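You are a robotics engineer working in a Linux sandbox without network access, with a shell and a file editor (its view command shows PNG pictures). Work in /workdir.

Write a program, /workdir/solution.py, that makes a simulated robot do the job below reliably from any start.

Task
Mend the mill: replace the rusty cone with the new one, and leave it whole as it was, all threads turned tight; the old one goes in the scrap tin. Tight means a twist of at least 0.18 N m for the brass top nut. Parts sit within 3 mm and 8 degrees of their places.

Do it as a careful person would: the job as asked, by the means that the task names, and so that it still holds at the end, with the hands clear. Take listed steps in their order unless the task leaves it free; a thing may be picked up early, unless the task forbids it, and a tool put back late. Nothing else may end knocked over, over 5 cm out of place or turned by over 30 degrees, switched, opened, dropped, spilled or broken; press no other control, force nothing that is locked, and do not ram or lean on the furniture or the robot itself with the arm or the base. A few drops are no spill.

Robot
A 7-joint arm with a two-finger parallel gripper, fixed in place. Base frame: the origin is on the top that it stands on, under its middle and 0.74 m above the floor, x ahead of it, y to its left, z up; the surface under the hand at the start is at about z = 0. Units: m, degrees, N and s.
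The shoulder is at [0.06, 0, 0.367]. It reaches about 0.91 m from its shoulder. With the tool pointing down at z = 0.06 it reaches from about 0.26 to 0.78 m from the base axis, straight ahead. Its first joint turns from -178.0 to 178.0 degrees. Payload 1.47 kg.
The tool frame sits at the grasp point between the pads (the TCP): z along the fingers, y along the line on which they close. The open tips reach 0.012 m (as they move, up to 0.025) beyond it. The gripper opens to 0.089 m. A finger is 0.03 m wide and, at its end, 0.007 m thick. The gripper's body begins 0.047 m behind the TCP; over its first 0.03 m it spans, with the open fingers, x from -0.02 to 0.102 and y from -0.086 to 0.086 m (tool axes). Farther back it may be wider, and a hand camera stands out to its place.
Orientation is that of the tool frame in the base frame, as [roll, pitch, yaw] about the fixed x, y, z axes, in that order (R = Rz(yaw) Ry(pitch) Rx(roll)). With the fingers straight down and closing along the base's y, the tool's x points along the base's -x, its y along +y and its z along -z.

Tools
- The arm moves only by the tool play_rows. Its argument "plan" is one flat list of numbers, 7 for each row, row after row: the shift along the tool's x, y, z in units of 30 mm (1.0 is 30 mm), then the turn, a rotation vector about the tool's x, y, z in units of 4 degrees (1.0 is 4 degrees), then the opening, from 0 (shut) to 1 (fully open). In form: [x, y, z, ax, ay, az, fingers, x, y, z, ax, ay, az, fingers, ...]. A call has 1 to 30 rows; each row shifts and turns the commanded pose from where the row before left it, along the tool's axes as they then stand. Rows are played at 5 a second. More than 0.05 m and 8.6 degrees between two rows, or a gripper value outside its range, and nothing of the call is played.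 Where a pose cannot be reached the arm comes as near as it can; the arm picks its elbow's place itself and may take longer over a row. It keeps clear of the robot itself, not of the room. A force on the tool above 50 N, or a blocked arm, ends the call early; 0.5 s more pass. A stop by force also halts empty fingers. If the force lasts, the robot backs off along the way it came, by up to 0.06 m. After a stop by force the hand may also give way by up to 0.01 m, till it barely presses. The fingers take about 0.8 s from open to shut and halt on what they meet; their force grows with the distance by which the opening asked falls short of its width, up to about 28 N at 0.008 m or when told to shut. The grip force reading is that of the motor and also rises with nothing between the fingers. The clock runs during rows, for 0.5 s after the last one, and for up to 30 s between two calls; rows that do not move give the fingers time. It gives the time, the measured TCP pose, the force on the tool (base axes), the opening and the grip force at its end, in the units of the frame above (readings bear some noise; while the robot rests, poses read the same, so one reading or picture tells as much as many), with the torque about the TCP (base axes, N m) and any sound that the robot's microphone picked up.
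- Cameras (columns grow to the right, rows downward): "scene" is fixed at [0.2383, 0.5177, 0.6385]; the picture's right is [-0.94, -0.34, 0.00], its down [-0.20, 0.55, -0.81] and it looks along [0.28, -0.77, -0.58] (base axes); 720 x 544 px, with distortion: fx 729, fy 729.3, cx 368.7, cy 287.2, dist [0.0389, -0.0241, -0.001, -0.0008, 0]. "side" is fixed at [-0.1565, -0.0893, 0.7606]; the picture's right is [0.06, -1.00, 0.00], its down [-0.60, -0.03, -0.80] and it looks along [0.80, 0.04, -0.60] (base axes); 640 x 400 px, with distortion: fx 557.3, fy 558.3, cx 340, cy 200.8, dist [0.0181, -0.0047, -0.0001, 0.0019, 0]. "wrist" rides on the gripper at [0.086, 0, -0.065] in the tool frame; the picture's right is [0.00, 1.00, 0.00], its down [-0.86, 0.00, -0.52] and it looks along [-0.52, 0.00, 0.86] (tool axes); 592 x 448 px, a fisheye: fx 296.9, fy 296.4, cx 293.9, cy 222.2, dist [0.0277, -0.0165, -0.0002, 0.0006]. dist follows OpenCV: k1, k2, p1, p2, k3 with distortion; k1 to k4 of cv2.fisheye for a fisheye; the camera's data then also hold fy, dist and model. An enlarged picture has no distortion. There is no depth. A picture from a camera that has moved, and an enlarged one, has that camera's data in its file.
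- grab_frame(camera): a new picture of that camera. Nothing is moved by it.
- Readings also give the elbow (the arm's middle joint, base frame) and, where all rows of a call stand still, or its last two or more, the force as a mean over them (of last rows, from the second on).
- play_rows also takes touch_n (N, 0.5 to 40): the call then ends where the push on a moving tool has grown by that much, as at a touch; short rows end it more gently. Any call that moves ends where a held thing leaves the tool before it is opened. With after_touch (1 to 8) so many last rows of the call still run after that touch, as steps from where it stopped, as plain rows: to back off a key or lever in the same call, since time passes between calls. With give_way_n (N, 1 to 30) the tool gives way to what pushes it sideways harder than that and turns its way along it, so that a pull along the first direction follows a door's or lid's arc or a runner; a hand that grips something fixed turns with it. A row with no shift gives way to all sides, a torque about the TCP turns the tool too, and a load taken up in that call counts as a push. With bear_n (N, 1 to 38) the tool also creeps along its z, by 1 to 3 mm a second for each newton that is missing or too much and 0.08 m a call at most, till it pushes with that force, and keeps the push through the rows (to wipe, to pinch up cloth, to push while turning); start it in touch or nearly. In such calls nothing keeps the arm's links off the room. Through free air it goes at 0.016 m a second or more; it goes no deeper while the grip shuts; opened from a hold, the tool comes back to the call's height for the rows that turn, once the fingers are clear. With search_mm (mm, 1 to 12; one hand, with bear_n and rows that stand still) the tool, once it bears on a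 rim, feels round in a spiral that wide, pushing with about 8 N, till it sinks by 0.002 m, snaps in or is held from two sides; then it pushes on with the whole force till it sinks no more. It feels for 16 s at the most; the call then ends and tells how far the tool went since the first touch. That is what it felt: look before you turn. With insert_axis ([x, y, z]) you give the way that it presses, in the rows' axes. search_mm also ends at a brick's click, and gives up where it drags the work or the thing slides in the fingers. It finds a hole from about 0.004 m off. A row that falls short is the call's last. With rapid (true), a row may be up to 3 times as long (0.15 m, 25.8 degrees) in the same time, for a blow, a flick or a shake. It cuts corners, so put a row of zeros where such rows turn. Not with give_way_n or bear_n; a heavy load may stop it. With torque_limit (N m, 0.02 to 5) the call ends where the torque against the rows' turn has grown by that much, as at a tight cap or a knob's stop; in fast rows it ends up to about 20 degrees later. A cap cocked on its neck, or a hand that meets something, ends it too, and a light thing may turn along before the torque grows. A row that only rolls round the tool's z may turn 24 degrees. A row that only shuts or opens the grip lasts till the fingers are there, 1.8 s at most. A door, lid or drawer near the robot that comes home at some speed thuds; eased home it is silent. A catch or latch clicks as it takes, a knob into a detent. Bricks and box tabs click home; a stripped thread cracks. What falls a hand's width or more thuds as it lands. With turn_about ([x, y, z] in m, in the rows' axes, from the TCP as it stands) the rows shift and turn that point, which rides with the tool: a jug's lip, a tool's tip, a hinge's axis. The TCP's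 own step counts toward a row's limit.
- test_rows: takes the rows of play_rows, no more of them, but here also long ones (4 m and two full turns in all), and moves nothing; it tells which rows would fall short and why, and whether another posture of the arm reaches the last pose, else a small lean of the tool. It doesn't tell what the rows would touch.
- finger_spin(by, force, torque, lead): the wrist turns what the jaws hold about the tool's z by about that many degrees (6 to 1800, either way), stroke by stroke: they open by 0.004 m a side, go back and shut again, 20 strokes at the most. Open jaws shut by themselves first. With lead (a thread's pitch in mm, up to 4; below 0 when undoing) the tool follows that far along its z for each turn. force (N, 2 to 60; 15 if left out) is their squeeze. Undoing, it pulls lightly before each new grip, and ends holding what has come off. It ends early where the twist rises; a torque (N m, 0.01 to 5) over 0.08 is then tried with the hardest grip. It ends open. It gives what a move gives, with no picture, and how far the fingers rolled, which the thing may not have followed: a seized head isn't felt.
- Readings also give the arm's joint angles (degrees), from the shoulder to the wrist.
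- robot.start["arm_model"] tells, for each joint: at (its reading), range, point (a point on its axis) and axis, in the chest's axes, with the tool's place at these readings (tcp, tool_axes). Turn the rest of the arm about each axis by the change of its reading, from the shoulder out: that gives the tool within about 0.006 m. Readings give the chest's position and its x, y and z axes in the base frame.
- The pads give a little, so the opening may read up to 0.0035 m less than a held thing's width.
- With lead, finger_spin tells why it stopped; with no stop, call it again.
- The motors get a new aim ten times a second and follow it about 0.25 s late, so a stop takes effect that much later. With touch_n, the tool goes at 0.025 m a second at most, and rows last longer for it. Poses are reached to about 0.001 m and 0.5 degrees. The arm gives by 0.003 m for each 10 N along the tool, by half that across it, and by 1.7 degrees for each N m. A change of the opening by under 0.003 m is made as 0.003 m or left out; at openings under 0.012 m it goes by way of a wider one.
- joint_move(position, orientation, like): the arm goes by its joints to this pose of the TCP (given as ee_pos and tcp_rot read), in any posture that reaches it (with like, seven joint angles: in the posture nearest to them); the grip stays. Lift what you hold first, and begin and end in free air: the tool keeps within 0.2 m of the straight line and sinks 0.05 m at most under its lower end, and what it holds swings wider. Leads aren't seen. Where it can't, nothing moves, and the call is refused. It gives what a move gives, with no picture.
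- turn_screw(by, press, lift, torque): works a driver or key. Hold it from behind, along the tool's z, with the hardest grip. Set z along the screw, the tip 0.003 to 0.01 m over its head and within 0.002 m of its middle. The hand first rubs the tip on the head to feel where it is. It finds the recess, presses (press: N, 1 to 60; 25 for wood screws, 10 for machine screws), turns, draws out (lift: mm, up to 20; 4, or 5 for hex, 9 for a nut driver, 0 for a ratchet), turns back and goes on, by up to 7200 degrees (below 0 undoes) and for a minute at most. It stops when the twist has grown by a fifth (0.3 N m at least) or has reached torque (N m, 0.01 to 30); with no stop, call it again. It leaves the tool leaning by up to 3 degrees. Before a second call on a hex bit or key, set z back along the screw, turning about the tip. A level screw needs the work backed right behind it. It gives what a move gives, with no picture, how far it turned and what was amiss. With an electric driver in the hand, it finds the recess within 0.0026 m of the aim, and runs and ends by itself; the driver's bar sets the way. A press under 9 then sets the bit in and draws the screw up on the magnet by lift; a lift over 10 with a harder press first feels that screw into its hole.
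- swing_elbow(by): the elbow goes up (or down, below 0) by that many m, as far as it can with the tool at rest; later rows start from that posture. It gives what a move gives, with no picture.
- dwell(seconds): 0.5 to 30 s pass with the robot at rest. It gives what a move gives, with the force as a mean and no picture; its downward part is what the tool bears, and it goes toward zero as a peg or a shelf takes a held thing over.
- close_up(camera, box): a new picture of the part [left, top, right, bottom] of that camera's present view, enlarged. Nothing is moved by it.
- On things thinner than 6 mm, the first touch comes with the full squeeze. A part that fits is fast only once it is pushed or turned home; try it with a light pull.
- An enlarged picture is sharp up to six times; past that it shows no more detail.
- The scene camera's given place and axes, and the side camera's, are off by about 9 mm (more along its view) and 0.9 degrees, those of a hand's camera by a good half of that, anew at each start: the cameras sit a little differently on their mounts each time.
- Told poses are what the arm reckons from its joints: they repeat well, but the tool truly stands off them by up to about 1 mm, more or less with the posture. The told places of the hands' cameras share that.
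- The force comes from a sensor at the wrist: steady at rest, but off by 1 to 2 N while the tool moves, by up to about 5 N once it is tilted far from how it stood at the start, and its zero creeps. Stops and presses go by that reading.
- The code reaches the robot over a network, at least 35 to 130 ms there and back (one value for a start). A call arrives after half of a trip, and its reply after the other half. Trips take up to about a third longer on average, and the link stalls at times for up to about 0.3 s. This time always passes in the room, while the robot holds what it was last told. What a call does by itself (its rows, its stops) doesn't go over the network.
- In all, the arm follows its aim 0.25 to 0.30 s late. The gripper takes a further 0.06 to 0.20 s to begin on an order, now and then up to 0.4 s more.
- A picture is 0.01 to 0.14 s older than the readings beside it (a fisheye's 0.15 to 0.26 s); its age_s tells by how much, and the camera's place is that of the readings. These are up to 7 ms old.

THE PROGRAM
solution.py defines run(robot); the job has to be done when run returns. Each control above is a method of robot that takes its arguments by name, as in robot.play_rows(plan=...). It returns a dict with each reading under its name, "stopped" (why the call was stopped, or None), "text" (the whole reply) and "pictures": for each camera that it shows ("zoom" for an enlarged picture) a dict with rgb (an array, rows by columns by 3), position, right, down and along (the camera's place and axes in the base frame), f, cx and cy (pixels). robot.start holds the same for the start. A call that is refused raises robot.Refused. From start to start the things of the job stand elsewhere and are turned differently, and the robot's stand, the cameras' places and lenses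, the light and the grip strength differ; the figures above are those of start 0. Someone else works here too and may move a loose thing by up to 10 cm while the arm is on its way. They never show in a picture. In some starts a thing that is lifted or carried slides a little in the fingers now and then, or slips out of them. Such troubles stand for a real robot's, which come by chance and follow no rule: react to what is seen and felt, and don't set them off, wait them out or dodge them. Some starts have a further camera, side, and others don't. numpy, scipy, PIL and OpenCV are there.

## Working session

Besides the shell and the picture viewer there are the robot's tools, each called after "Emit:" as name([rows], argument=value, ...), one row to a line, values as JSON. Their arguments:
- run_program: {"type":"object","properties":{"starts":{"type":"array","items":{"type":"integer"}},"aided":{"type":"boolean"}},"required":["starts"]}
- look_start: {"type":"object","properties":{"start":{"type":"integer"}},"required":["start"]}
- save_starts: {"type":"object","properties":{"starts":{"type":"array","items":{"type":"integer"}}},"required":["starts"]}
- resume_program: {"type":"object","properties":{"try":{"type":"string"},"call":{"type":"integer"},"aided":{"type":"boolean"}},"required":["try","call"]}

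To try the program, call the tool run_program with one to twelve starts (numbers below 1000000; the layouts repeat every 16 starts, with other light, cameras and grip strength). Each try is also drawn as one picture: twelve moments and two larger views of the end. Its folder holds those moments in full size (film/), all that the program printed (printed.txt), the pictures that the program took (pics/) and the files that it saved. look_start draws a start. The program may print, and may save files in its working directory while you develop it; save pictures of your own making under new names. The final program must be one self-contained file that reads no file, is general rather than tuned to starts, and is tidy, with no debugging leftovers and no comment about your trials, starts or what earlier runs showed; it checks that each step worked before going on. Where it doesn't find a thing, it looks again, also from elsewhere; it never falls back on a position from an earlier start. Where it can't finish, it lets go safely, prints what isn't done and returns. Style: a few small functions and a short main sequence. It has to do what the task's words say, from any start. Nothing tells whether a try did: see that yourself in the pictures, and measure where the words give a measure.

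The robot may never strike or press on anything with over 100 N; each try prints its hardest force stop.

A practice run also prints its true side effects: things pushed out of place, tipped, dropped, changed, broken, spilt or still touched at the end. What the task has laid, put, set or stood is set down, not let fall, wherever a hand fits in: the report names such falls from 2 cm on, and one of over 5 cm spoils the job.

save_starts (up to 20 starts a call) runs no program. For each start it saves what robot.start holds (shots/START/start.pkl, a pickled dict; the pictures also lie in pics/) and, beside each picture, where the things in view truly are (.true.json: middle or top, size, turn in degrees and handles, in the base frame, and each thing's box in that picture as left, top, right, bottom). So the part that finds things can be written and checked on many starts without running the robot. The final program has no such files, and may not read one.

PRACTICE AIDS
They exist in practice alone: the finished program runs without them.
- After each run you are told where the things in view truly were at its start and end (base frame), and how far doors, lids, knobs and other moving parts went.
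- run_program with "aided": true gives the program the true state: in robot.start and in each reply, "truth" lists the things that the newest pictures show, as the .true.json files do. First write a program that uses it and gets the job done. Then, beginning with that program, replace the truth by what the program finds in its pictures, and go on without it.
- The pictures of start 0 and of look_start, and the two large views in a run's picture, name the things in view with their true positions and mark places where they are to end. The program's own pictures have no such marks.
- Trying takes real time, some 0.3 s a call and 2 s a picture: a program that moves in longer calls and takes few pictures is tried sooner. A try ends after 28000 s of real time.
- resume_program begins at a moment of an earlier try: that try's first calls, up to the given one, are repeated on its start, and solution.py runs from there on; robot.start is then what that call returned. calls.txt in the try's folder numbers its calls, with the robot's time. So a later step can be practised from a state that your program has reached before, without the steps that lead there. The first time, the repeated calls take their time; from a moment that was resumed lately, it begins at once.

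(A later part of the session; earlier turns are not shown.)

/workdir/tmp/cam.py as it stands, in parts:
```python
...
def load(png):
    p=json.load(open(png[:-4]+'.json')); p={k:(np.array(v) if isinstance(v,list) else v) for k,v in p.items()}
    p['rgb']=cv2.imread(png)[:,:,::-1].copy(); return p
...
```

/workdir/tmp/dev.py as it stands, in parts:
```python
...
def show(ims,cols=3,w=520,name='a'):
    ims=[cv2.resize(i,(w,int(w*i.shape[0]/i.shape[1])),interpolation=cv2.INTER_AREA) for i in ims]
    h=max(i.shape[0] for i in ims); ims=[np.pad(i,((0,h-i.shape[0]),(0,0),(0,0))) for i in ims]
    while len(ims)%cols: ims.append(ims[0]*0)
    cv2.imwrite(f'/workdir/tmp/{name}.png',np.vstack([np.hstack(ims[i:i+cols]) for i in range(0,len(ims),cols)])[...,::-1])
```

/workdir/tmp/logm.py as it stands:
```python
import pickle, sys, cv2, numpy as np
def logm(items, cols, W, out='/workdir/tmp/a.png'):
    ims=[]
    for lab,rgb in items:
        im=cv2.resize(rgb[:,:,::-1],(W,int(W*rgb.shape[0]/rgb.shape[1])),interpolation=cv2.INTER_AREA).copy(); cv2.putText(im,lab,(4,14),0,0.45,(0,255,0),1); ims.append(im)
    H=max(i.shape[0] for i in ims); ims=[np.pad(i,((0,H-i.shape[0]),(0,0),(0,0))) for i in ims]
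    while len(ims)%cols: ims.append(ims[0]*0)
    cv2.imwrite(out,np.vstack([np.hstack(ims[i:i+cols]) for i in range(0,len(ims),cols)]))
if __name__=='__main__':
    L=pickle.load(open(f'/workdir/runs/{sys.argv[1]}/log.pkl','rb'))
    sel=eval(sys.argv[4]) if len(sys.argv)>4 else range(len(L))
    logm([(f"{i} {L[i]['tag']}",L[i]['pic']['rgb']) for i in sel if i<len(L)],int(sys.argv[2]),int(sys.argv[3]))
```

Emit:
run_program(starts=[28,29,30,31,32,33], aided=true)

```text
start 28: the program ran to its end; ended at 4285 s after 1615 calls; force stops 0; side effects: none; picture: runs/018_start28/film.png
truly, at the start (base frame, m): pimento mill middle [0.097, -0.624, 0.081], turned -50.0 degrees; new cone middle [0.404, -0.427, 0.026], turned 142.0 degrees; mill crank middle [0.118, -0.649, 0.155], turned -50.0 degrees; brass top nut middle [0.097, -0.624, 0.161], turned -50.0 degrees; rusty cone middle [0.097, -0.624, 0.112], turned -50.0 degrees; scrap tin top [0.272, -0.48, 0.004], turned 20.0 degrees; wooden pusher middle [0.215, -0.352, 0.035], turned -90.0 degrees; thumb nut middle [0.262, -0.286, 0.012], turned -90.0 degrees; crank grip middle [0.34, -0.25, 0.023], turned -90.0 degrees; thumb nut middle [0.2, -0.286, 0.012], turned -90.0 degrees; lock pin middle [0.228, -0.225, 0.009], turned -90.0 degrees; grater drum middle [0.42, -0.258, 0.046], turned -90.0 degrees; grater crank middle [0.358, -0.34, 0.016], turned 0.0 degrees; scrap tin middle [0.272, -0.48, 0.011], turned 20.0 degrees; green grater base middle [0.37, -0.105, 0.023], turned -90.0 degrees
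truly, at the end (base frame, m): pimento mill middle [0.097, -0.624, 0.081], turned -49.0 degrees; new cone middle [-0.037, -0.531, 0.012], turned -179.0 degrees; mill crank middle [0.074, -0.435, 0.017], turned -10.0 degrees; brass top nut middle [-0.027, -0.379, 0.011], turned -12.0 degrees; rusty cone middle [0.272, -0.48, 0.03], turned -144.0 degrees; scrap tin top [0.272, -0.48, 0.004], turned 20.0 degrees; grater drum middle [0.42, -0.258, 0.046], turned -90.0 degrees; crank grip middle [0.34, -0.25, 0.023], turned -90.0 degrees; grater crank middle [0.358, -0.34, 0.016], turned 0.0 degrees; thumb nut middle [0.262, -0.286, 0.012], turned -90.0 degrees; green grater base middle [0.37, -0.105, 0.023], turned -90.0 degrees; coconut grater leaflet middle [0.634, -0.07, 0.133], turned -90.0 degrees; wooden pusher middle [0.215, -0.352, 0.035], turned -90.0 degrees; thumb nut middle [0.2, -0.286, 0.012], turned -90.0 degrees; lock pin middle [0.228, -0.225, 0.009], turned -90.0 degrees; pimento mill leaflet middle [0.599, -0.533, 0.133], turned -86.0 degrees
Trouble: the part slipped out of the fingers
Trouble: the part slipped out of the fingers
Trouble: the new cone is nowhere to be seen
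Trouble: the new cone could not be stood up
Trouble: the new cone could not be stood up
Trouble: the new cone could not be stood up
Trouble: the new cone could not be stood up
Trouble: the new cone could not be stood up
Trouble: the new cone could not be stood up
Trouble: the new cone is nowhere to be seen
Not done: the mill is not confirmed whole and tight. On its shaft: [] The rusty cone is in the tin.

start 29: the program ran to its end; ended at 4219 s after 1339 calls; force stops 0; side effects: none; picture: runs/018_start29/film.png
truly, at the start (base frame, m): pimento mill middle [0.359, -0.619, 0.081], turned -91.0 degrees; new cone middle [0.228, -0.631, 0.026], turned -77.0 degrees; mill crank middle [0.358, -0.652, 0.155], turned -91.0 degrees; brass top nut middle [0.359, -0.619, 0.161], turned -91.0 degrees; rusty cone middle [0.359, -0.619, 0.112], turned -91.0 degrees; scrap tin top [0.316, -0.411, 0.004], turned -132.0 degrees
truly, at the end (base frame, m): pimento mill middle [0.359, -0.617, 0.081], turned -87.0 degrees; new cone middle [0.257, -0.65, 0.012], turned 22.0 degrees; mill crank middle [0.093, -0.611, 0.017], turned -151.0 degrees; brass top nut middle [0.171, -0.5, 0.011], turned 72.0 degrees; rusty cone middle [0.316, -0.412, 0.03], turned -155.0 degrees; scrap tin top [0.316, -0.411, 0.004], turned -132.0 degrees; coconut grater leaflet middle [0.634, -0.02, 0.133], turned -90.0 degrees; grater drum middle [0.42, -0.208, 0.046], turned -90.0 degrees; green grater base middle [0.37, -0.055, 0.023], turned -90.0 degrees; crank grip middle [0.34, -0.2, 0.023], turned -90.0 degrees; grater crank middle [0.358, -0.29, 0.016], turned 0.0 degrees; thumb nut middle [0.262, -0.236, 0.012], turned -90.0 degrees
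Trouble: the part slipped out of the fingers
Trouble: the top nut does not come off
Trouble: the part slipped out of the fingers
Trouble: the new cone is nowhere to be seen
Trouble: the new cone is nowhere to be seen
Trouble: the new cone is nowhere to be seen
Trouble: the new cone is nowhere to be seen
Trouble: the new cone is nowhere to be seen
Trouble: the new cone is nowhere to be seen
Trouble: the new cone is nowhere to be seen
Not done: the mill is not confirmed whole and tight. On its shaft: [] The rusty cone is in the tin.

start 30: the program ran to its end; ended at 1151 s after 299 calls; force stops 0; side effects: none; picture: runs/018_start30/film.png
truly, at the start (base frame, m): pimento mill middle [0.387, -0.501, 0.081], turned -76.0 degrees; new cone middle [0.05, -0.486, 0.026], turned -37.0 degrees; mill crank middle [0.395, -0.533, 0.155], turned -76.0 degrees; brass top nut middle [0.387, -0.501, 0.161], turned -76.0 degrees; rusty cone middle [0.388, -0.501, 0.112], turned -76.0 degrees; scrap tin top [0.203, -0.492, 0.004], turned -75.0 degrees; grater drum middle [0.42, -0.158, 0.046], turned -90.0 degrees; crank grip middle [0.34, -0.15, 0.023], turned -90.0 degrees; grater crank middle [0.358, -0.24, 0.016], turned 0.0 degrees; thumb nut middle [0.262, -0.186, 0.012], turned -90.0 degrees; wooden pusher middle [0.215, -0.252, 0.035], turned -90.0 degrees; pimento mill leaflet middle [0.602, -0.436, 0.133], turned -91.0 degrees; green grater base middle [0.37, -0.005, 0.023], turned -90.0 degrees; thumb nut middle [0.2, -0.186, 0.012], turned -90.0 degrees; lock pin middle [0.228, -0.125, 0.009], turned -90.0 degrees; coconut grater leaflet middle [0.634, 0.03, 0.133], turned -90.0 degrees
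truly, at the end (base frame, m): pimento mill middle [0.389, -0.5, 0.081], turned -76.0 degrees; new cone middle [0.389, -0.501, 0.112], turned -41.0 degrees; mill crank middle [0.396, -0.532, 0.155], turned -77.0 degrees; brass top nut middle [0.389, -0.5, 0.161], turned 159.0 degrees; rusty cone middle [0.202, -0.492, 0.03], turned 167.0 degrees; scrap tin top [0.203, -0.492, 0.004], turned -75.0 degrees; scrap tin middle [0.203, -0.492, 0.011], turned -75.0 degrees; wooden pusher middle [0.215, -0.252, 0.035], turned -90.0 degrees; grater crank middle [0.358, -0.24, 0.016], turned 0.0 degrees; thumb nut middle [0.2, -0.186, 0.012], turned -90.0 degrees; thumb nut middle [0.262, -0.186, 0.012], turned -90.0 degrees; crank grip middle [0.34, -0.15, 0.023], turned -90.0 degrees; pimento mill leaflet middle [0.606, -0.436, 0.133], turned -91.0 degrees; lock pin middle [0.228, -0.125, 0.009], turned -90.0 degrees
Trouble: the part slipped out of the fingers
Trouble: the part slipped out of the fingers

start 31: the program ran to its end; ended at 4398 s after 1331 calls; force stops 0; side effects: none; picture: runs/018_start31/film.png
truly, at the start (base frame, m): pimento mill middle [0.351, -0.439, 0.081], turned -95.0 degrees; new cone middle [0.238, -0.703, 0.026], turned -60.0 degrees; mill crank middle [0.348, -0.472, 0.155], turned -95.0 degrees; brass top nut middle [0.351, -0.439, 0.161], turned -95.0 degrees; rusty cone middle [0.351, -0.439, 0.112], turned -95.0 degrees; scrap tin top [0.207, -0.552, 0.004], turned 87.0 degrees; grater drum middle [0.37, -0.258, 0.046], turned -90.0 degrees; crank grip middle [0.29, -0.25, 0.023], turned -90.0 degrees; coconut grater leaflet middle [0.584, -0.07, 0.133], turned -90.0 degrees; grater crank middle [0.308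, -0.34, 0.016], turned 0.0 degrees; green grater base middle [0.32, -0.105, 0.023], turned -90.0 degrees; thumb nut middle [0.212, -0.286, 0.012], turned -90.0 degrees; pimento mill leaflet middle [0.552, -0.531, 0.133], turned -85.0 degrees; wooden pusher middle [0.165, -0.352, 0.035], turned -90.0 degrees; lock pin middle [0.178, -0.225, 0.009], turned -90.0 degrees; thumb nut middle [0.15, -0.286, 0.012], turned -90.0 degrees
truly, at the end (base frame, m): pimento mill middle [0.351, -0.439, 0.081], turned -95.0 degrees; new cone middle [0.351, -0.439, 0.112], turned -116.0 degrees; mill crank middle [0.203, -0.548, 0.017], turned 40.0 degrees; brass top nut middle [0.061, -0.436, 0.011], turned -75.0 degrees; rusty cone middle [0.191, -0.528, 0.016], turned -129.0 degrees; scrap tin top [0.209, -0.552, 0.004], turned 87.0 degrees; coconut grater leaflet middle [0.584, -0.07, 0.133], turned -90.0 degrees; green grater base middle [0.32, -0.105, 0.023], turned -90.0 degrees; grater drum middle [0.37, -0.258, 0.046], turned -90.0 degrees
Trouble: the part slipped out of the fingers
Trouble: the part slipped out of the fingers
Trouble: the fingers cannot get at the crank
Trouble: the crank is nowhere to be seen
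Trouble: the crank is nowhere to be seen
Trouble: the crank is nowhere to be seen
Trouble: the crank is nowhere to be seen
Trouble: the crank is nowhere to be seen
Trouble: the crank is nowhere to be seen
Trouble: the crank is nowhere to be seen
Not done: the mill is not confirmed whole and tight. On its shaft: ['new cone'] The rusty cone is in the tin.

start 32: the program ran to its end; ended at 886 s after 242 calls; force stops 0; side effects: mill cone worn was dropped, not set down; picture: runs/018_start32/film.png
truly, at the start (base frame, m): pimento mill middle [0.551, -0.008, 0.081], turned -97.0 degrees; new cone middle [0.508, -0.229, 0.026], turned -17.0 degrees; mill crank middle [0.547, -0.041, 0.155], turned -97.0 degrees; brass top nut middle [0.551, -0.008, 0.161], turned -97.0 degrees; rusty cone middle [0.551, -0.008, 0.112], turned -97.0 degrees; scrap tin top [0.401, -0.154, 0.004], turned -44.0 degrees; wooden pusher middle [0.33, -0.026, 0.035], turned -45.0 degrees; scrap tin middle [0.401, -0.154, 0.011], turned -44.0 degrees; grater crank middle [0.423, 0.084, 0.016], turned 45.0 degrees; thumb nut middle [0.317, 0.054, 0.012], turned -45.0 degrees; thumb nut middle [0.273, 0.01, 0.012], turned -45.0 degrees; crank grip middle [0.346, 0.134, 0.023], turned -45.0 degrees; grater drum middle [0.409, 0.185, 0.046], turned -45.0 degrees; lock pin middle [0.25, 0.073, 0.009], turned -45.0 degrees; pimento mill leaflet middle [0.738, 0.111, 0.133], turned -47.0 degrees
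truly, at the end (base frame, m): pimento mill middle [0.551, -0.008, 0.081], turned -96.0 degrees; new cone middle [0.552, -0.007, 0.112], turned 39.0 degrees; mill crank middle [0.549, -0.04, 0.155], turned -95.0 degrees; brass top nut middle [0.551, -0.008, 0.161], turned 60.0 degrees; rusty cone middle [0.383, -0.129, 0.016], turned -49.0 degrees; scrap tin top [0.395, -0.156, 0.004], turned -40.0 degrees; scrap tin middle [0.395, -0.156, 0.011], turned -40.0 degrees; wooden pusher middle [0.33, -0.026, 0.035], turned -45.0 degrees; thumb nut middle [0.273, 0.01, 0.012], turned -45.0 degrees; thumb nut middle [0.317, 0.054, 0.012], turned -45.0 degrees; grater crank middle [0.423, 0.084, 0.016], turned 45.0 degrees; lock pin middle [0.25, 0.073, 0.009], turned -45.0 degrees; crank grip middle [0.346, 0.134, 0.023], turned -45.0 degrees; grater drum middle [0.409, 0.185, 0.046], turned -45.0 degrees
Trouble: the part slipped out of the fingers
Trouble: the part slipped out of the fingers

start 33: the program ran to its end; ended at 1484 s after 456 calls; force stops 0; side effects: none; picture: runs/018_start33/film.png
truly, at the start (base frame, m): pimento mill middle [0.302, -0.66, 0.081], turned -132.0 degrees; new cone middle [0.255, -0.43, 0.026], turned 149.0 degrees; mill crank middle [0.28, -0.685, 0.155], turned -132.0 degrees; brass top nut middle [0.302, -0.66, 0.161], turned -132.0 degrees; rusty cone middle [0.302, -0.66, 0.112], turned -132.0 degrees; scrap tin top [0.132, -0.532, 0.004], turned -95.0 degrees; wooden pusher middle [0.165, -0.352, 0.035], turned -90.0 degrees
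truly, at the end (base frame, m): pimento mill middle [0.302, -0.66, 0.081], turned -132.0 degrees; new cone middle [0.302, -0.66, 0.112], turned 123.0 degrees; mill crank middle [0.28, -0.684, 0.155], turned -131.0 degrees; brass top nut middle [0.302, -0.66, 0.161], turned -13.0 degrees; rusty cone middle [0.132, -0.531, 0.03], turned 113.0 degrees; scrap tin top [0.132, -0.532, 0.004], turned -95.0 degrees; scrap tin middle [0.132, -0.532, 0.011], turned -95.0 degrees; wooden pusher middle [0.165, -0.352, 0.035], turned -90.0 degrees; thumb nut middle [0.15, -0.286, 0.012], turned -90.0 degrees; thumb nut middle [0.212, -0.286, 0.012], turned -90.0 degrees; grater crank middle [0.308, -0.34, 0.016], turned 0.0 degrees; lock pin middle [0.179, -0.225, 0.009], turned -90.0 degrees; crank grip middle [0.29, -0.25, 0.023], turned -90.0 degrees; grater drum middle [0.37, -0.258, 0.046], turned -90.0 degrees; pimento mill leaflet middle [0.549, -0.528, 0.133], turned -88.0 degrees
Trouble: the part slipped out of the fingers
Trouble: the fingers cannot get at the top nut
Trouble: the fingers cannot get at the top nut
Trouble: the fingers cannot get at the top nut
Trouble: the fingers cannot get at the top nut
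Trouble: the fingers cannot get at the top nut
Trouble: the fingers cannot get at the top nut
Trouble: the part slipped out of the fingers
Trouble: the part slipped out of the fingers
```

```bash
cd /workdir; grep -h "^==" runs/018_start3{0,3}/trace.txt | tail -2;  grep -n "EMUL\|TROUBLE" runs/018_start28/trace.txt | head -8; n=$(grep -n "== set_down" runs/018_start28/trace.txt | sed -n 5p | cut -d: -f1); sed -n "$((n-16)),$((n+22))p" runs/018_start28/trace.txt | grep -v " pic " | sed -E 's/ +/ /g; s/\[ /[/g' | cut -c1-170
```

```text
== tighten cpu209 mb378
== check_tin cpu215 mb378
95:!! EMULATED DROP
96:!! TROUBLE the part slipped out of the fingers
208:!! EMULATED DROP
209:!! TROUBLE the part slipped out of the fingers
583:!! TROUBLE the new cone is nowhere to be seen
862:!! TROUBLE the new cone could not be stood up
1127:!! TROUBLE the new cone could not be stood up
1394:!! TROUBLE the new cone could not be stood up
239 845s play_r [-36.5 -546.2 249.2] y-4 l-0 F [-0.1 0. 0.2] w69.3 j [-59 29 -48 103 24 60 67] 
 recognised new cone True like 0.61 tint [1 1] [-38. -546.9 12.1] y-95.5 t96.8 err [-2. 0.1 0.1] y-178 t97
 plan_grasp new cone t97 y-1 l-0 pt[0. 0. 26.] w52 at[0. 0. 14.]
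241 846s play_r [-38.6 -546.6 249.2] y-1 l-0 F [0.1 0.1 0.2] w69.3 j [-59 28 -48 103 24 60 65] 
 recognised new cone True like 0.63 tint [0 1] [-36.4 -546.9 12.1] y-97.3 t96.8 err [-0.4 0.1 0.1] y-178 t97
 plan_grasp new cone t97 y-3 l-0 pt[0. 0. 26.] w52 at[0. 0. 14.]
243 849s play_r [-37.4 -547.2 75.1] y-3 l-0 F [0.1 -0.2 0.2] w69.3 j [-67 46 -36 105 39 41 58] 
 recognised new cone True like 0.64 tint [3 5] [-34.6 -547. 12.1] y-96.2 t96.8 err [1.4 -0. 0.1] y-178 t97
 plan_grasp new cone t97 y-2 l-0 pt[0. 0. 26.] w52 at[0. 0. 14.]
245 850s play_r [-35.6 -547.5 75.3] y-2 l-0 F [0.4 0.2 0.3] w69.3 j [-67 46 -36 105 39 41 57] 
246 853s play_r touch_n=6 [-35.4 -547.4 25. ] y-2 l-0 F [0.3 0. 0.3] w69.3 j [-70 52 -31 103 43 37 55] 
247 855s play_r [-35.6 -547.4 25.4] y-2 l-0 F [-0.4 0.1 1. ] w53.6 j [-70 52 -31 103 43 37 55] 
248 857s play_r touch_n=15 [-35.3 -547.5 54.9] y-2 l-0 F [0.3 0. -0.9] w53.2 j [-68 49 -34 104 41 40 56] 
== set_down cpu88 mb321
249 860s play_r [-20.1 -515.9 248.7] y-4 l-0 F [0.3 -0.2 -0.8] w53.2 j [-52 22 -52 111 21 56 70] 
 see_held new cone True like 0.51 [-1.3 -25.8 11.2] lean 176.6 err [1.9 0. 0.5] y180 t95
251 863s play_r [-37.2 -530.6 248.4] y-4 l-0 F [0.3 0. -1.1] w53.2 j [-56 26 -50 107 23 58 68] 
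252 865s play_r [-37.8 -530.6 54.5] y-4 l-0 F [0.2 -0.2 -0.7] w53.2 j [-67 47 -34 108 42 38 56] 
253 866s play_r [-36.8 -530.2 56.3] y-4 l0 F [0.2 0.1 -1.1] w53.2 j [-68 47 -34 108 42 38 56] 
254 868s play_r touch_n=3 [-36.8 -531.2 27. ] y-4 l0 F [0.2 -0.1 0.5] w53.2 j [-69 50 -32 107 44 36 55] stopped in row 2: the force on the tool changed by as much as was 
255 870s play_r [-36.8 -531.2 27. ] y-4 l0 F [0.3 -0.1 0.1] w68.9 j [-69 50 -32 107 44 36 55] 
256 871s play_r [-36.4 -530.1 76.7] y-4 l0 F [0.2 0.1 0.2] w68.9 j [-66 44 -36 109 40 40 57] 
== survey new cone cpu88 mb321
257 874s play_r [-36.2 -529.1 360. ] y-34 l-0 F [0.4 0.2 -0.1] w68.9 j [-49 22 -61 96 20 74 100] 
259 880s play_r [-36. -529.6 360.2] y86 l-0 F [0.1 -0.1 0. ] w68.9 j [-63 16 -43 96 11 72 -14] 
261 884s play_r [-35.7 -529.4 359.7] y-154 l0 F [0.1 0.3 0.2] w68.9 j [-74 13 -29 97 7 71 -131] 
263 893s play_r [-35.8 -529.4 359.7] y-178 l0 F [0.3 0.2 -0.1] w68.9 j [-72 14 -32 97 8 72 -108] 
265 900s play_r [-36. -529.5 359.1] y-30 l-0 F [0.1 0. 0. ] w68.9 j [-49 22 -61 96 19 74 96] 
266 902s play_r [-36.3 -529.9 359.5] y-68 l0 F [0.4 0.1 0. ] w68.9 j [-45 25 -68 96 24 75 131] 
 recognised new cone True like 0.52 tint [1 2] [-36.8 -531.6 13. ] y-89.6 t95.0 err [0.2 -0.6 1. ] y-179 t97
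```

```bash
cd /workdir && for s in 28:208:300 29:0:0 31:0:0; do r=${s%%:*}; echo "--- $r"; grep -n "EMUL\|TROUBLE" runs/018_start$r/trace.txt | head -7|cut -c1-70; done; sed -n 205,300p runs/018_start28/trace.txt | grep -E "recog|==|grab" | sed -E 's/ +/ /g; s/\[ /[/g' | cut -c1-130 | head -30
```

```text
--- 28
95:!! EMULATED DROP
96:!! TROUBLE the part slipped out of the fingers
208:!! EMULATED DROP
209:!! TROUBLE the part slipped out of the fingers
583:!! TROUBLE the new cone is nowhere to be seen
862:!! TROUBLE the new cone could not be stood up
1127:!! TROUBLE the new cone could not be stood up
--- 29
84:!! EMULATED DROP
85:!! TROUBLE the part slipped out of the fingers
129:!! TROUBLE the top nut does not come off
290:!! EMULATED DROP
291:!! TROUBLE the part slipped out of the fingers
490:!! TROUBLE the new cone is nowhere to be seen
681:!! TROUBLE the new cone is nowhere to be seen
--- 31
64:!! EMULATED DROP
65:!! TROUBLE the part slipped out of the fingers
129:!! EMULATED DROP
130:!! TROUBLE the part slipped out of the fingers
305:!! TROUBLE the fingers cannot get at the crank
489:!! TROUBLE the crank is nowhere to be seen
676:!! TROUBLE the crank is nowhere to be seen
== back_off cpu48 mb321
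== survey new cone cpu48 mb321
162 pic 52 grab_frame
164 pic 53 grab_frame
166 pic 54 grab_frame
 recognised new cone True like 0.54 tint [3 7] [462.1 -526.3 12.5] y-54.5 t98.0 err [0.1 -0.3 0.5] y-129 t97
== clear_mill cpu56 mb321
== put_on new cone cpu56 mb321
== fetch new cone cpu56 mb321
 recognised new cone True like 0.61 tint [1 1] [461.1 -526.1 12.5] y-53.4 t98.0 err [-0.9 -0.1 0.5] y-129 t97
 recognised new cone True like 0.63 tint [0 0] [460.7 -526.4 12.5] y-56.7 t98.0 err [-1.3 -0.4 0.5] y-129 t97
== set_down cpu57 mb321
== survey new cone cpu57 mb321
189 pic 60 grab_frame
191 pic 61 grab_frame
193 pic 62 grab_frame
 recognised new cone False like 0.38 tint [1 2] [-35.9 -549.5 13.1] y-100.1 t99.2 err [0.1 -2.5 1.1] y-178 t97
 recognised new cone False like 0.33 tint [3 5] [-50.2 -566.8 13.4] y17.6 t100.0 err [-14.2 -19.8 1.4] y-178 t97
 recognised new cone False like 0.07 tint [1 2] [187.5 -685.9 12.1] y95.8 t96.9 err [223.5 -138.9 0.1] y-178 t97
 recognised new cone False like 0.20 tint [8 13] [-124.6 -664.9 17.2] y178.5 t85.6 err [-88.6 -117.9 5.2] y-178 t97
 recognised new cone False like 0.13 tint [8 15] [-313.7 -658.7 12.7] y78.1 t95.6 err [-277.7 -111.7 0.7] y-178 t97
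== rummage new cone cpu67 mb321
 recognised mill True like 0.85 tint [1 3] [96.8 -624.2 80.5] y40.8 t0.0 err [-0.2 -0.2 -0.5] y-49 t0
```

```bash
cd /workdir && sed -n 84,130p runs/018_start29/trace.txt | grep -v " pic " | sed -E 's/ +/ /g; s/\[ /[/g' | cut -c1-150 | grep -E "==|finger|see_|plan|TROUB|touch"; sed -n 290,490p runs/018_start29/trace.txt | grep -E "recog|==|grab" | sed -E 's/ +/ /g; s/\[ /[/g' | cut -c1-130 | head -16; echo; sed -n 129,330p runs/018_start31/trace.txt | grep -E "recog|==|plan|TROU" | sed -E 's/ +/ /g; s/\[ /[/g' | cut -c1-130 | head -40
```

```text
!! TROUBLE the part slipped out of the fingers
== back_off cpu29 mb336
== survey top nut cpu29 mb336
== rummage top nut cpu29 mb336
 see_on_shaft top nut like 0.77 dz7.1 [358.4 -618.9 168.7] y0.0 t0.0 err [-0.6 0.1 -0.3] y64 t0
== clear_mill cpu30 mb350
== put_aside top nut cpu30 mb350
 see_on_shaft top nut like 0.79 dz7.2 [358.7 -619.2 168.7] y0.0 t0.0 err [-0.3 -0.2 -0.3] y64 t0
 plan_grasp top nut t0 y-240 l-0 pt[0. 0. 7.] w26 at[0. 0. 20.]
87 393s play_r touch_n=6 [359.4 -619.2 185.2] y-240 l0 F [0. -0.1 0.4] w42.1 j [-58 54 -12 60 10 67 -9] 
88 451s finger by=-900 force=30 lead=-1.25 [358.8 -618.9 185.8] y-236 l1 F [0. -0.4 0.1] w40.8 j [-58 55 -12 59 11 68 -13] -345.0 it turns too hard, o
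90 519s finger by=-900 force=30 lead=-1.25 [359.3 -618.9 186.9] y17 l-0 F [-0.1 -0.2 0. ] w40.8 j [-48 57 -30 59 26 70 87] -460.0 
92 584s finger by=-900 force=30 lead=-1.25 [358.9 -619.3 187.3] y-198 l-0 F [-0.1 -0.3 -0.1] w40.8 j [-61 54 -6 60 6 67 -48] -501.0 
94 622s finger by=-900 force=30 lead=-1.25 [359. -619.4 186.8] y-208 l0 F [-0.4 -0.4 -0.2] w41.3 j [-59 54 -8 60 7 67 -39] -126.0 it turns too hard, o
96 660s finger by=-900 force=30 lead=-1.25 [358.1 -618. 187.5] y-235 l0 F [-0.1 -0.5 -0.3] w40.8 j [-57 54 -13 60 12 67 -15] -134.0 it turns too hard,
98 729s finger by=-900 force=30 lead=-1.25 [358.9 -618.8 187.7] y18 l0 F [-0.2 -0.3 -0.2] w40.0 j [-49 58 -29 58 26 71 87] -483.0 
!! TROUBLE the top nut does not come off
== back_off cpu30 mb350
== back_off cpu63 mb383
== survey new cone cpu63 mb383
== rummage new cone cpu63 mb383
 recognised mill True like 0.89 tint [6 5] [359.2 -617.1 80.5] y3.3 t0.0 err [0.2 -0.1 -0.5] y-87 t0
 recognised new cone False like 0.24 tint [8 7] [365.1 -630.8 113.8] y-126.9 t160.6 err [108.1 19.2 101.8] y22 t97
 recognised new cone False like 0.26 tint [7 6] [348.4 -608.4 112. ] y-151.7 t156.2 err [91.4 41.6 100. ] y22 t97
 recognised new cone False like 0.27 tint [8 7] [374.4 -627.3 125.2] y28.2 t24.5 err [117.4 22.7 113.2] y22 t97
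 recognised new cone False like 0.16 tint [6 4] [390.9 -636.9 120.3] y139.3 t98.0 err [133.9 13.1 108.3] y22 t97
 recognised new cone False like 0.18 tint [7 6] [342.8 -602.6 124.3] y-88.4 t134.4 err [85.8 47.4 112.3] y22 t97
226 pic 68 grab_frame
228 pic 69 grab_frame
230 pic 70 grab_frame
 recognised new cone False like 0.08 tint [6 5] [258.7 -652.8 13.4] y-66.5 t100.1 err [1.7 -2.8 1.4] y22 t97
 recognised new cone False like 0.10 tint [6 6] [258.6 -652.7 14. ] y-66.6 t101.5 err [1.6 -2.7 2. ] y22 t97
 recognised new cone False like 0.41 tint [14 2] [248.9 -674.4 15.4] y-98.4 t89.7 err [-8.1 -24.4 3.4] y22 t97
 recognised new cone False like 0.15 tint [22 30] [379.3 -545.8 13.6] y168.7 t100.6 err [122.3 104.2 1.6] y22 t97

!! TROUBLE the part slipped out of the fingers
== back_off cpu30 mb259
== survey crank cpu30 mb259
 recognised crank False like 0.26 tint [24 33] [56. -401.4 15.4] y93.8 t154.0 err [-146. 147.6 -1.6] y40 t76
 recognised crank False like 0.26 tint [22 33] [46.8 -403.7 15.6] y112.1 t154.6 err [-155.2 145.3 -1.4] y40 t76
 recognised crank False like 0.33 tint [15 26] [229.4 -486.9 9.3] y82.5 t163.7 err [27.4 62.1 -7.7] y40 t76
 recognised crank False like 0.16 tint [20 27] [58.1 -473.6 13.2] y-91.9 t169.5 err [-143.9 75.4 -3.8] y40 t76
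 recognised crank False like 0.21 tint [24 35] [23.1 -432.4 14.1] y175.3 t156.1 err [-178.9 116.6 -2.9] y40 t76
== rummage crank cpu57 mb307
 recognised mill True like 0.76 tint [5 6] [350.9 -439.5 80.5] y85.5 t0.0 err [-0.1 -0.5 -0.5] y-95 t0
 recognised crank False like 0.31 tint [24 34] [53.9 -402.2 16.7] y98.6 t153.1 err [-148.1 146.8 -0.3] y40 t76
 recognised crank False like 0.19 tint [27 36] [27. -420.8 17.6] y158.1 t150.6 err [-175. 128.2 0.6] y40 t76
 recognised crank False like 0.23 tint [2 7] [217.6 -507.4 21.8] y-30.8 t2.6 err [15.6 41.6 4.8] y40 t76
 recognised crank True like 0.68 tint [75 12] [201.5 -549.8 17.4] y40.1 t77.5 err [-0.5 -0.8 0.4] y40 t76
== clear_mill cpu89 mb337
== scrap rusty cone cpu89 mb337
 recognised mill True like 0.79 tint [6 6] [350.7 -439.5 80.5] y85.5 t0.0 err [-0.3 -0.5 -0.5] y-95 t0
 plan_grasp rusty cone t0 y-225 l-0 pt[0. 0. 40.] w18 at[0. 0. 12.]
 recognised scrap tin True like 0.91 tint [2 7] [209.2 -554. 21.8] y87.8 t0.0 err [-0.8 -1. 10.8] y87 t0
== set_down cpu90 mb337
 recognised rusty cone False like 0.24 tint [43 35] [200.5 -540. 30. ] y-128.8 t0.0 err [9.5 -12. 14. ] y-129 t97
== survey rusty cone cpu90 mb337
 recognised rusty cone False like 0.12 tint [1 3] [402.8 -379.6 14. ] y-117.9 t92.8 err [211.8 148.4 -2. ] y-129 t97
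 recognised rusty cone True like 0.59 tint [39 36] [190.3 -529.4 16.3] y-47.7 t97.4 err [-0.7 -1.4 0.3] y-129 t97
 recognised rusty cone True like 0.66 tint [45 35] [190.3 -528.9 16.3] y-47.6 t97.4 err [-0.7 -0.9 0.3] y-129 t97
== check_tin cpu98 mb337
 recognised scrap tin True like 0.92 tint [3 8] [208.9 -553.1 21.8] y87.5 t0.0 err [-0.1 -1.1 10.8] y87 t0
 recognised rusty cone True like 0.71 tint [45 35] [190. -529. 16.3] y-47.7 t97.4 err [-1. -1. 0.3] y-129 t97
== put_on new cone cpu98 mb337
== fetch new cone cpu98 mb337
 plan_grasp new cone t0 y45 l-7 pt[0. 0. 40.] w18 at[0. 0. 12.]
 recognised new cone True like 0.59 tint [18 19] [238. -704. 26.] y-8.0 t0.0 err [-0. -1. -0.] y-60 t0
 plan_grasp new cone t0 y-203 l-7 pt[0. 0. 40.] w18 at[0. 0. 12.]
 recognised new cone True like 0.77 tint [31 40] [237.7 -703.3 26. ] y-12.0 t0.0 err [-0.3 -0.3 -0. ] y-60 t0
 plan_grasp new cone t0 y-207 l-7 pt[0. 0. 40.] w18 at[-0. -0. 12.]
 recognised mill True like 0.86 tint [1 4] [351.3 -440. 80.5] y85.4 t0.0 err [0.3 -1. -0.5] y-95 t0
 recognised mill True like 0.77 tint [2 6] [350.5 -439.4 80.5] y85.4 t0.0 err [-0.5 -0.4 -0.5] y-95 t0
== put_on crank cpu101 mb337
== fetch crank cpu101 mb337
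 plan_grasp crank t78 None
```

```bash
cd /workdir && sed -n 131,160p runs/018_start29/trace.txt | grep -E "finger|see_|touch" | sed -E 's/ +/ /g; s/\[ /[/g' | cut -c1-260; sed -n 88,125p runs/018_start29/trace.txt | grep "too hard" | head -1 | sed -E 's/.*\]//' ; cat > tmp/v1.py <<'E'
exec(open('/workdir/tmp/dev.py').read())
d=pickle.load(open('/workdir/runs/018_start29/log.pkl','rb'))
show([cv2.imdecode(d['log'][i]['pic']['rgb'],1) for i in (68,69,70,71,72,73)],3,480)
E
python3 tmp/v1.py
```

```text
 see_on_shaft top nut like 0.79 dz6.4 [358.8 -618.5 168. ] y-0.0 t0.0 err [0.8 0.5 -1. ] y68 t0
111 754s play_r touch_n=6 [359.2 -618.6 184.2] y-240 l-0 F [-0.3 -0.3 0.1] w42.1 j [-57 54 -13 60 11 67 -9] 
112 793s finger by=-900 force=30 lead=-1.25 [357.7 -617.8 185.3] y-212 l0 F [-0.1 -0.4 -0.1] w40.8 j [-59 53 -9 61 7 66 -36] -229.0 it turns too hard, or the strokes slip, at about 0.51 N m
114 831s finger by=-900 force=30 lead=-1.25 [358.7 -618.4 185.3] y-207 l0 F [-0.2 -0.5 0.1] w40.0 j [-60 54 -8 60 7 67 -40] -145.0 it turns too hard, or the strokes slip, at about 0.47 N m
116 867s finger by=-900 force=30 lead=-1.25 [358.6 -618.5 187.1] y-234 l-1 F [0. -0.4 0.3] w40.8 j [-57 53 -13 62 11 66 -16] -134.0 it turns too hard, or the strokes slip, at about 0.50 N m
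118 931s finger by=-900 force=30 lead=-1.25 [359. -618.7 186.6] y-195 l0 F [0. -0.6 0. ] w40.0 j [-61 54 -6 60 6 67 -51] -391.0 
120 986s finger by=-900 force=30 lead=-1.25 [358.8 -618.3 191.7] y-68 l0 F [0.2 -0.4 -0.9] w25.7 j [-73 54 15 60 -13 68 -170] -442.0 it has come off its thread and is still held
121 987s play_r touch_n=15 [359. -618.3 193.7] y-68 l0 F [0.3 -0.6 -0.8] w25.7 j [-73 54 15 60 -13 68 -170] 
 -345.0 it turns too hard, or the strokes slip, at about 0.50 N m
```

View /workdir/tmp/a.png

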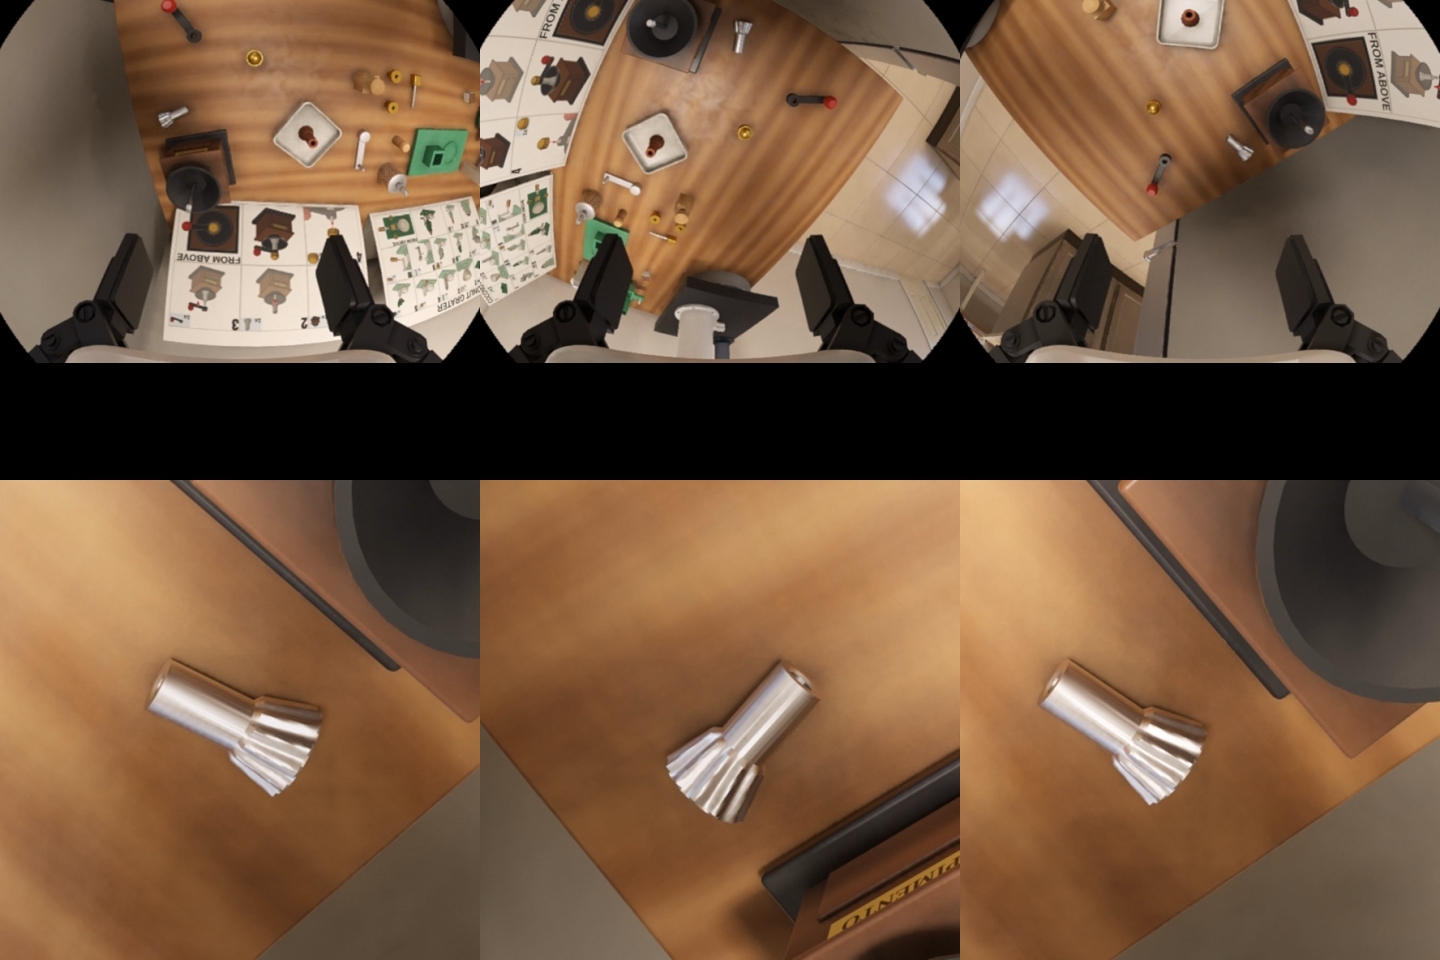

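```bash
cd /workdir && grep -E "recognised top nut True|plan_grasp top|TROU|== set" runs/018_start33/trace.txt | sed -E 's/ +/ /g; s/\[ /[/g' | cut -c1-140 | uniq | head -34; echo; grep -E "TROU|plan_grasp.* t[1-9][0-9]|== (surv|rumm)|see_held" runs/018_start30/trace.txt runs/018_start32/trace.txt -h | sed -E 's/ +/ /g; s/\[ /[/g' | cut -c1-120 | uniq | head -50
```

```text
 plan_grasp top nut t0 y-240 l-0 pt[0. 0. 7.] w26 at[0. 0. 20.]
== set_down cpu27 mb338
!! TROUBLE the part slipped out of the fingers
 recognised top nut True like 0.55 tint [23 73] [319.3 -644.5 114.6] y180.0 t29.5 err [1.3 0.5 7.6] y0 t147
 recognised top nut True like 0.53 tint [20 71] [321.2 -647.1 115.3] y-120.0 t23.8 err [3.2 -2.1 8.3] y0 t147
 recognised top nut True like 0.57 tint [23 73] [323.4 -643.1 112.6] y22.8 t63.7 err [5.4 1.9 5.6] y0 t147
 recognised top nut True like 0.52 tint [23 75] [322.5 -643.1 113.5] y66.2 t38.5 err [4.5 1.9 6.5] y0 t147
 recognised top nut True like 0.53 tint [23 73] [322. -643.1 113.6] y64.0 t34.4 err [4. 1.9 6.6] y0 t147
 recognised top nut True like 0.52 tint [24 73] [323.9 -643.8 111.8] y21.3 t64.7 err [5.9 1.2 4.8] y0 t147
 recognised top nut True like 0.48 tint [21 72] [321.2 -644.5 112.8] y-147.4 t24.9 err [3.2 0.5 5.8] y0 t147
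 recognised top nut True like 0.48 tint [22 76] [326.9 -646.8 109.1] y-180.0 t151.3 err [8.9 -1.8 2.1] y0 t147
 recognised top nut True like 0.56 tint [23 73] [322.6 -643.1 113.4] y38.7 t38.1 err [4.6 1.9 6.4] y0 t147
 plan_grasp top nut t64 None
== set_down cpu46 mb378
 recognised top nut True like 0.66 tint [23 76] [319.2 -643.7 107.4] y-65.5 t150.6 err [1.2 1.3 0.4] y0 t147
 recognised top nut True like 0.67 tint [23 76] [319.2 -643.7 107.3] y-26.8 t150.7 err [1.2 1.3 0.3] y0 t147
 recognised top nut True like 0.65 tint [22 75] [322.7 -646.9 115.2] y-42.6 t35.8 err [4.7 -1.9 8.2] y0 t147
 recognised top nut True like 0.59 tint [24 76] [319.6 -644.1 113.2] y-180.0 t30.0 err [1.6 0.9 6.2] y0 t147
 recognised top nut True like 0.66 tint [23 76] [318.9 -643.7 107.9] y-25.0 t150.2 err [0.9 1.3 0.9] y0 t147
 recognised top nut True like 0.64 tint [21 76] [322.6 -646.4 115.6] y-26.7 t30.6 err [4.6 -1.4 8.6] y0 t147
 recognised top nut True like 0.58 tint [21 75] [321.7 -647. 115.2] y-120.0 t21.5 err [3.7 -2. 8.2] y0 t147
 recognised top nut True like 0.64 tint [23 76] [319.1 -644. 107.6] y-23.6 t151.1 err [1.1 1. 0.6] y0 t147
 plan_grasp top nut t151 None
== set_down cpu77 mb378
 recognised top nut True like 0.50 tint [21 69] [314.6 -649.3 108.6] y180.0 t22.2 err [1.6 -0.3 6.6] y8 t125
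 recognised top nut True like 0.50 tint [21 67] [314.6 -649.3 108.5] y151.0 t20.8 err [1.6 -0.3 6.5] y8 t125
 recognised top nut True like 0.49 tint [22 65] [320.4 -649.7 107.3] y-17.1 t59.8 err [7.4 -0.7 5.3] y8 t125
 recognised top nut True like 0.51 tint [21 69] [314.7 -649.3 108.7] y-151.0 t21.0 err [1.7 -0.3 6.7] y8 t125
 recognised top nut True like 0.45 tint [21 67] [316.4 -647.5 110.5] y102.9 t15.8 err [3.4 1.5 8.5] y8 t125
 recognised top nut True like 0.50 tint [21 69] [314.5 -648.4 108.1] y165.1 t38.4 err [1.5 0.6 6.1] y8 t125
 recognised top nut True like 0.51 tint [21 72] [313.3 -648.2 102.6] y-6.8 t123.9 err [0.3 0.8 0.6] y8 t125
 recognised top nut True like 0.48 tint [21 68] [314.6 -648.4 107.4] y-179.9 t25.8 err [1.6 0.6 5.4] y8 t125
 recognised top nut True like 0.48 tint [21 68] [314.5 -648.1 106.7] y163.5 t40.8 err [1.5 0.9 4.7] y8 t125
 plan_grasp top nut t124 None

== survey mill cpu0 mb106
== survey scrap tin cpu17 mb255
== survey new cone cpu19 mb255
!! TROUBLE the part slipped out of the fingers
== survey top nut cpu25 mb255
== rummage top nut cpu25 mb255
 see_held top nut True like 0.67 [1.3 0. 25.7] lean -0.0 err [-0.3 0.2 2.3] y-122 t0
!! TROUBLE the part slipped out of the fingers
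== survey crank cpu32 mb273
== rummage crank cpu32 mb273
 see_held rusty cone True like 0.69 [-0.4 0. 54.6] lean 0.9 err [0. 0.5 1.3] y168 t0
 see_held new cone True like 0.74 [1. -0.1 51.5] lean -0.4 err [-0.2 1.7 -0.1] y-40 t0
 plan_grasp crank t76 y-213 l-35 pt[66. 0. 23.] w24 at[0. -0. 22.]
 plan_grasp crank t76 y-213 l-35 pt[66. 0. 23.] w24 at[0. 0. 22.]
 plan_grasp crank t76 y-213 l-35 pt[66. 0. 23.] w24 at[-0. 0. 22.]
 see_held crank True like 0.60 [22.2 65.4 33.7] lean -41.9 err [0.3 0.4 1. ] y89 t35
== survey crank cpu61 mb309
 see_held crank True like 0.67 [1.3 0. 25.9] lean -0.7 err [0.6 1. 0.9] y34 t0
 see_held crank True like 0.69 [-1.4 -0. 26.1] lean 4.3 err [-0.5 0.7 0.7] y-77 t4
 see_held top nut True like 0.65 [0. -0. 24.8] lean 0.1 err [-0.3 0.3 1.6] y-178 t0
 see_held top nut True like 0.69 [0. -0. 25.2] lean 0.1 err [-0.6 -0.1 0.8] y171 t0
== survey mill cpu0 mb106
== survey scrap tin cpu17 mb258
== survey new cone cpu19 mb258
!! TROUBLE the part slipped out of the fingers
== survey top nut cpu22 mb258
== rummage top nut cpu22 mb258
 see_held crank True like 0.61 [-1.7 -0.1 26.1] lean 11.6 err [-0.2 -0.1 -2.9] y-150 t7
!! TROUBLE the part slipped out of the fingers
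== survey rusty cone cpu47 mb279
== rummage rusty cone cpu47 mb279
 see_held new cone True like 0.72 [-0.9 -0.1 51.6] lean -0.1 err [-0.9 -0.5 0. ] y36 t0
 see_held crank True like 0.71 [0.1 0. 26. ] lean 0.3 err [0. -0.4 0.5] y-94 t0
 see_held top nut True like 0.70 [-0.6 -0. 25.6] lean 0.1 err [-0.6 -1. 1.4] y64 t0
```

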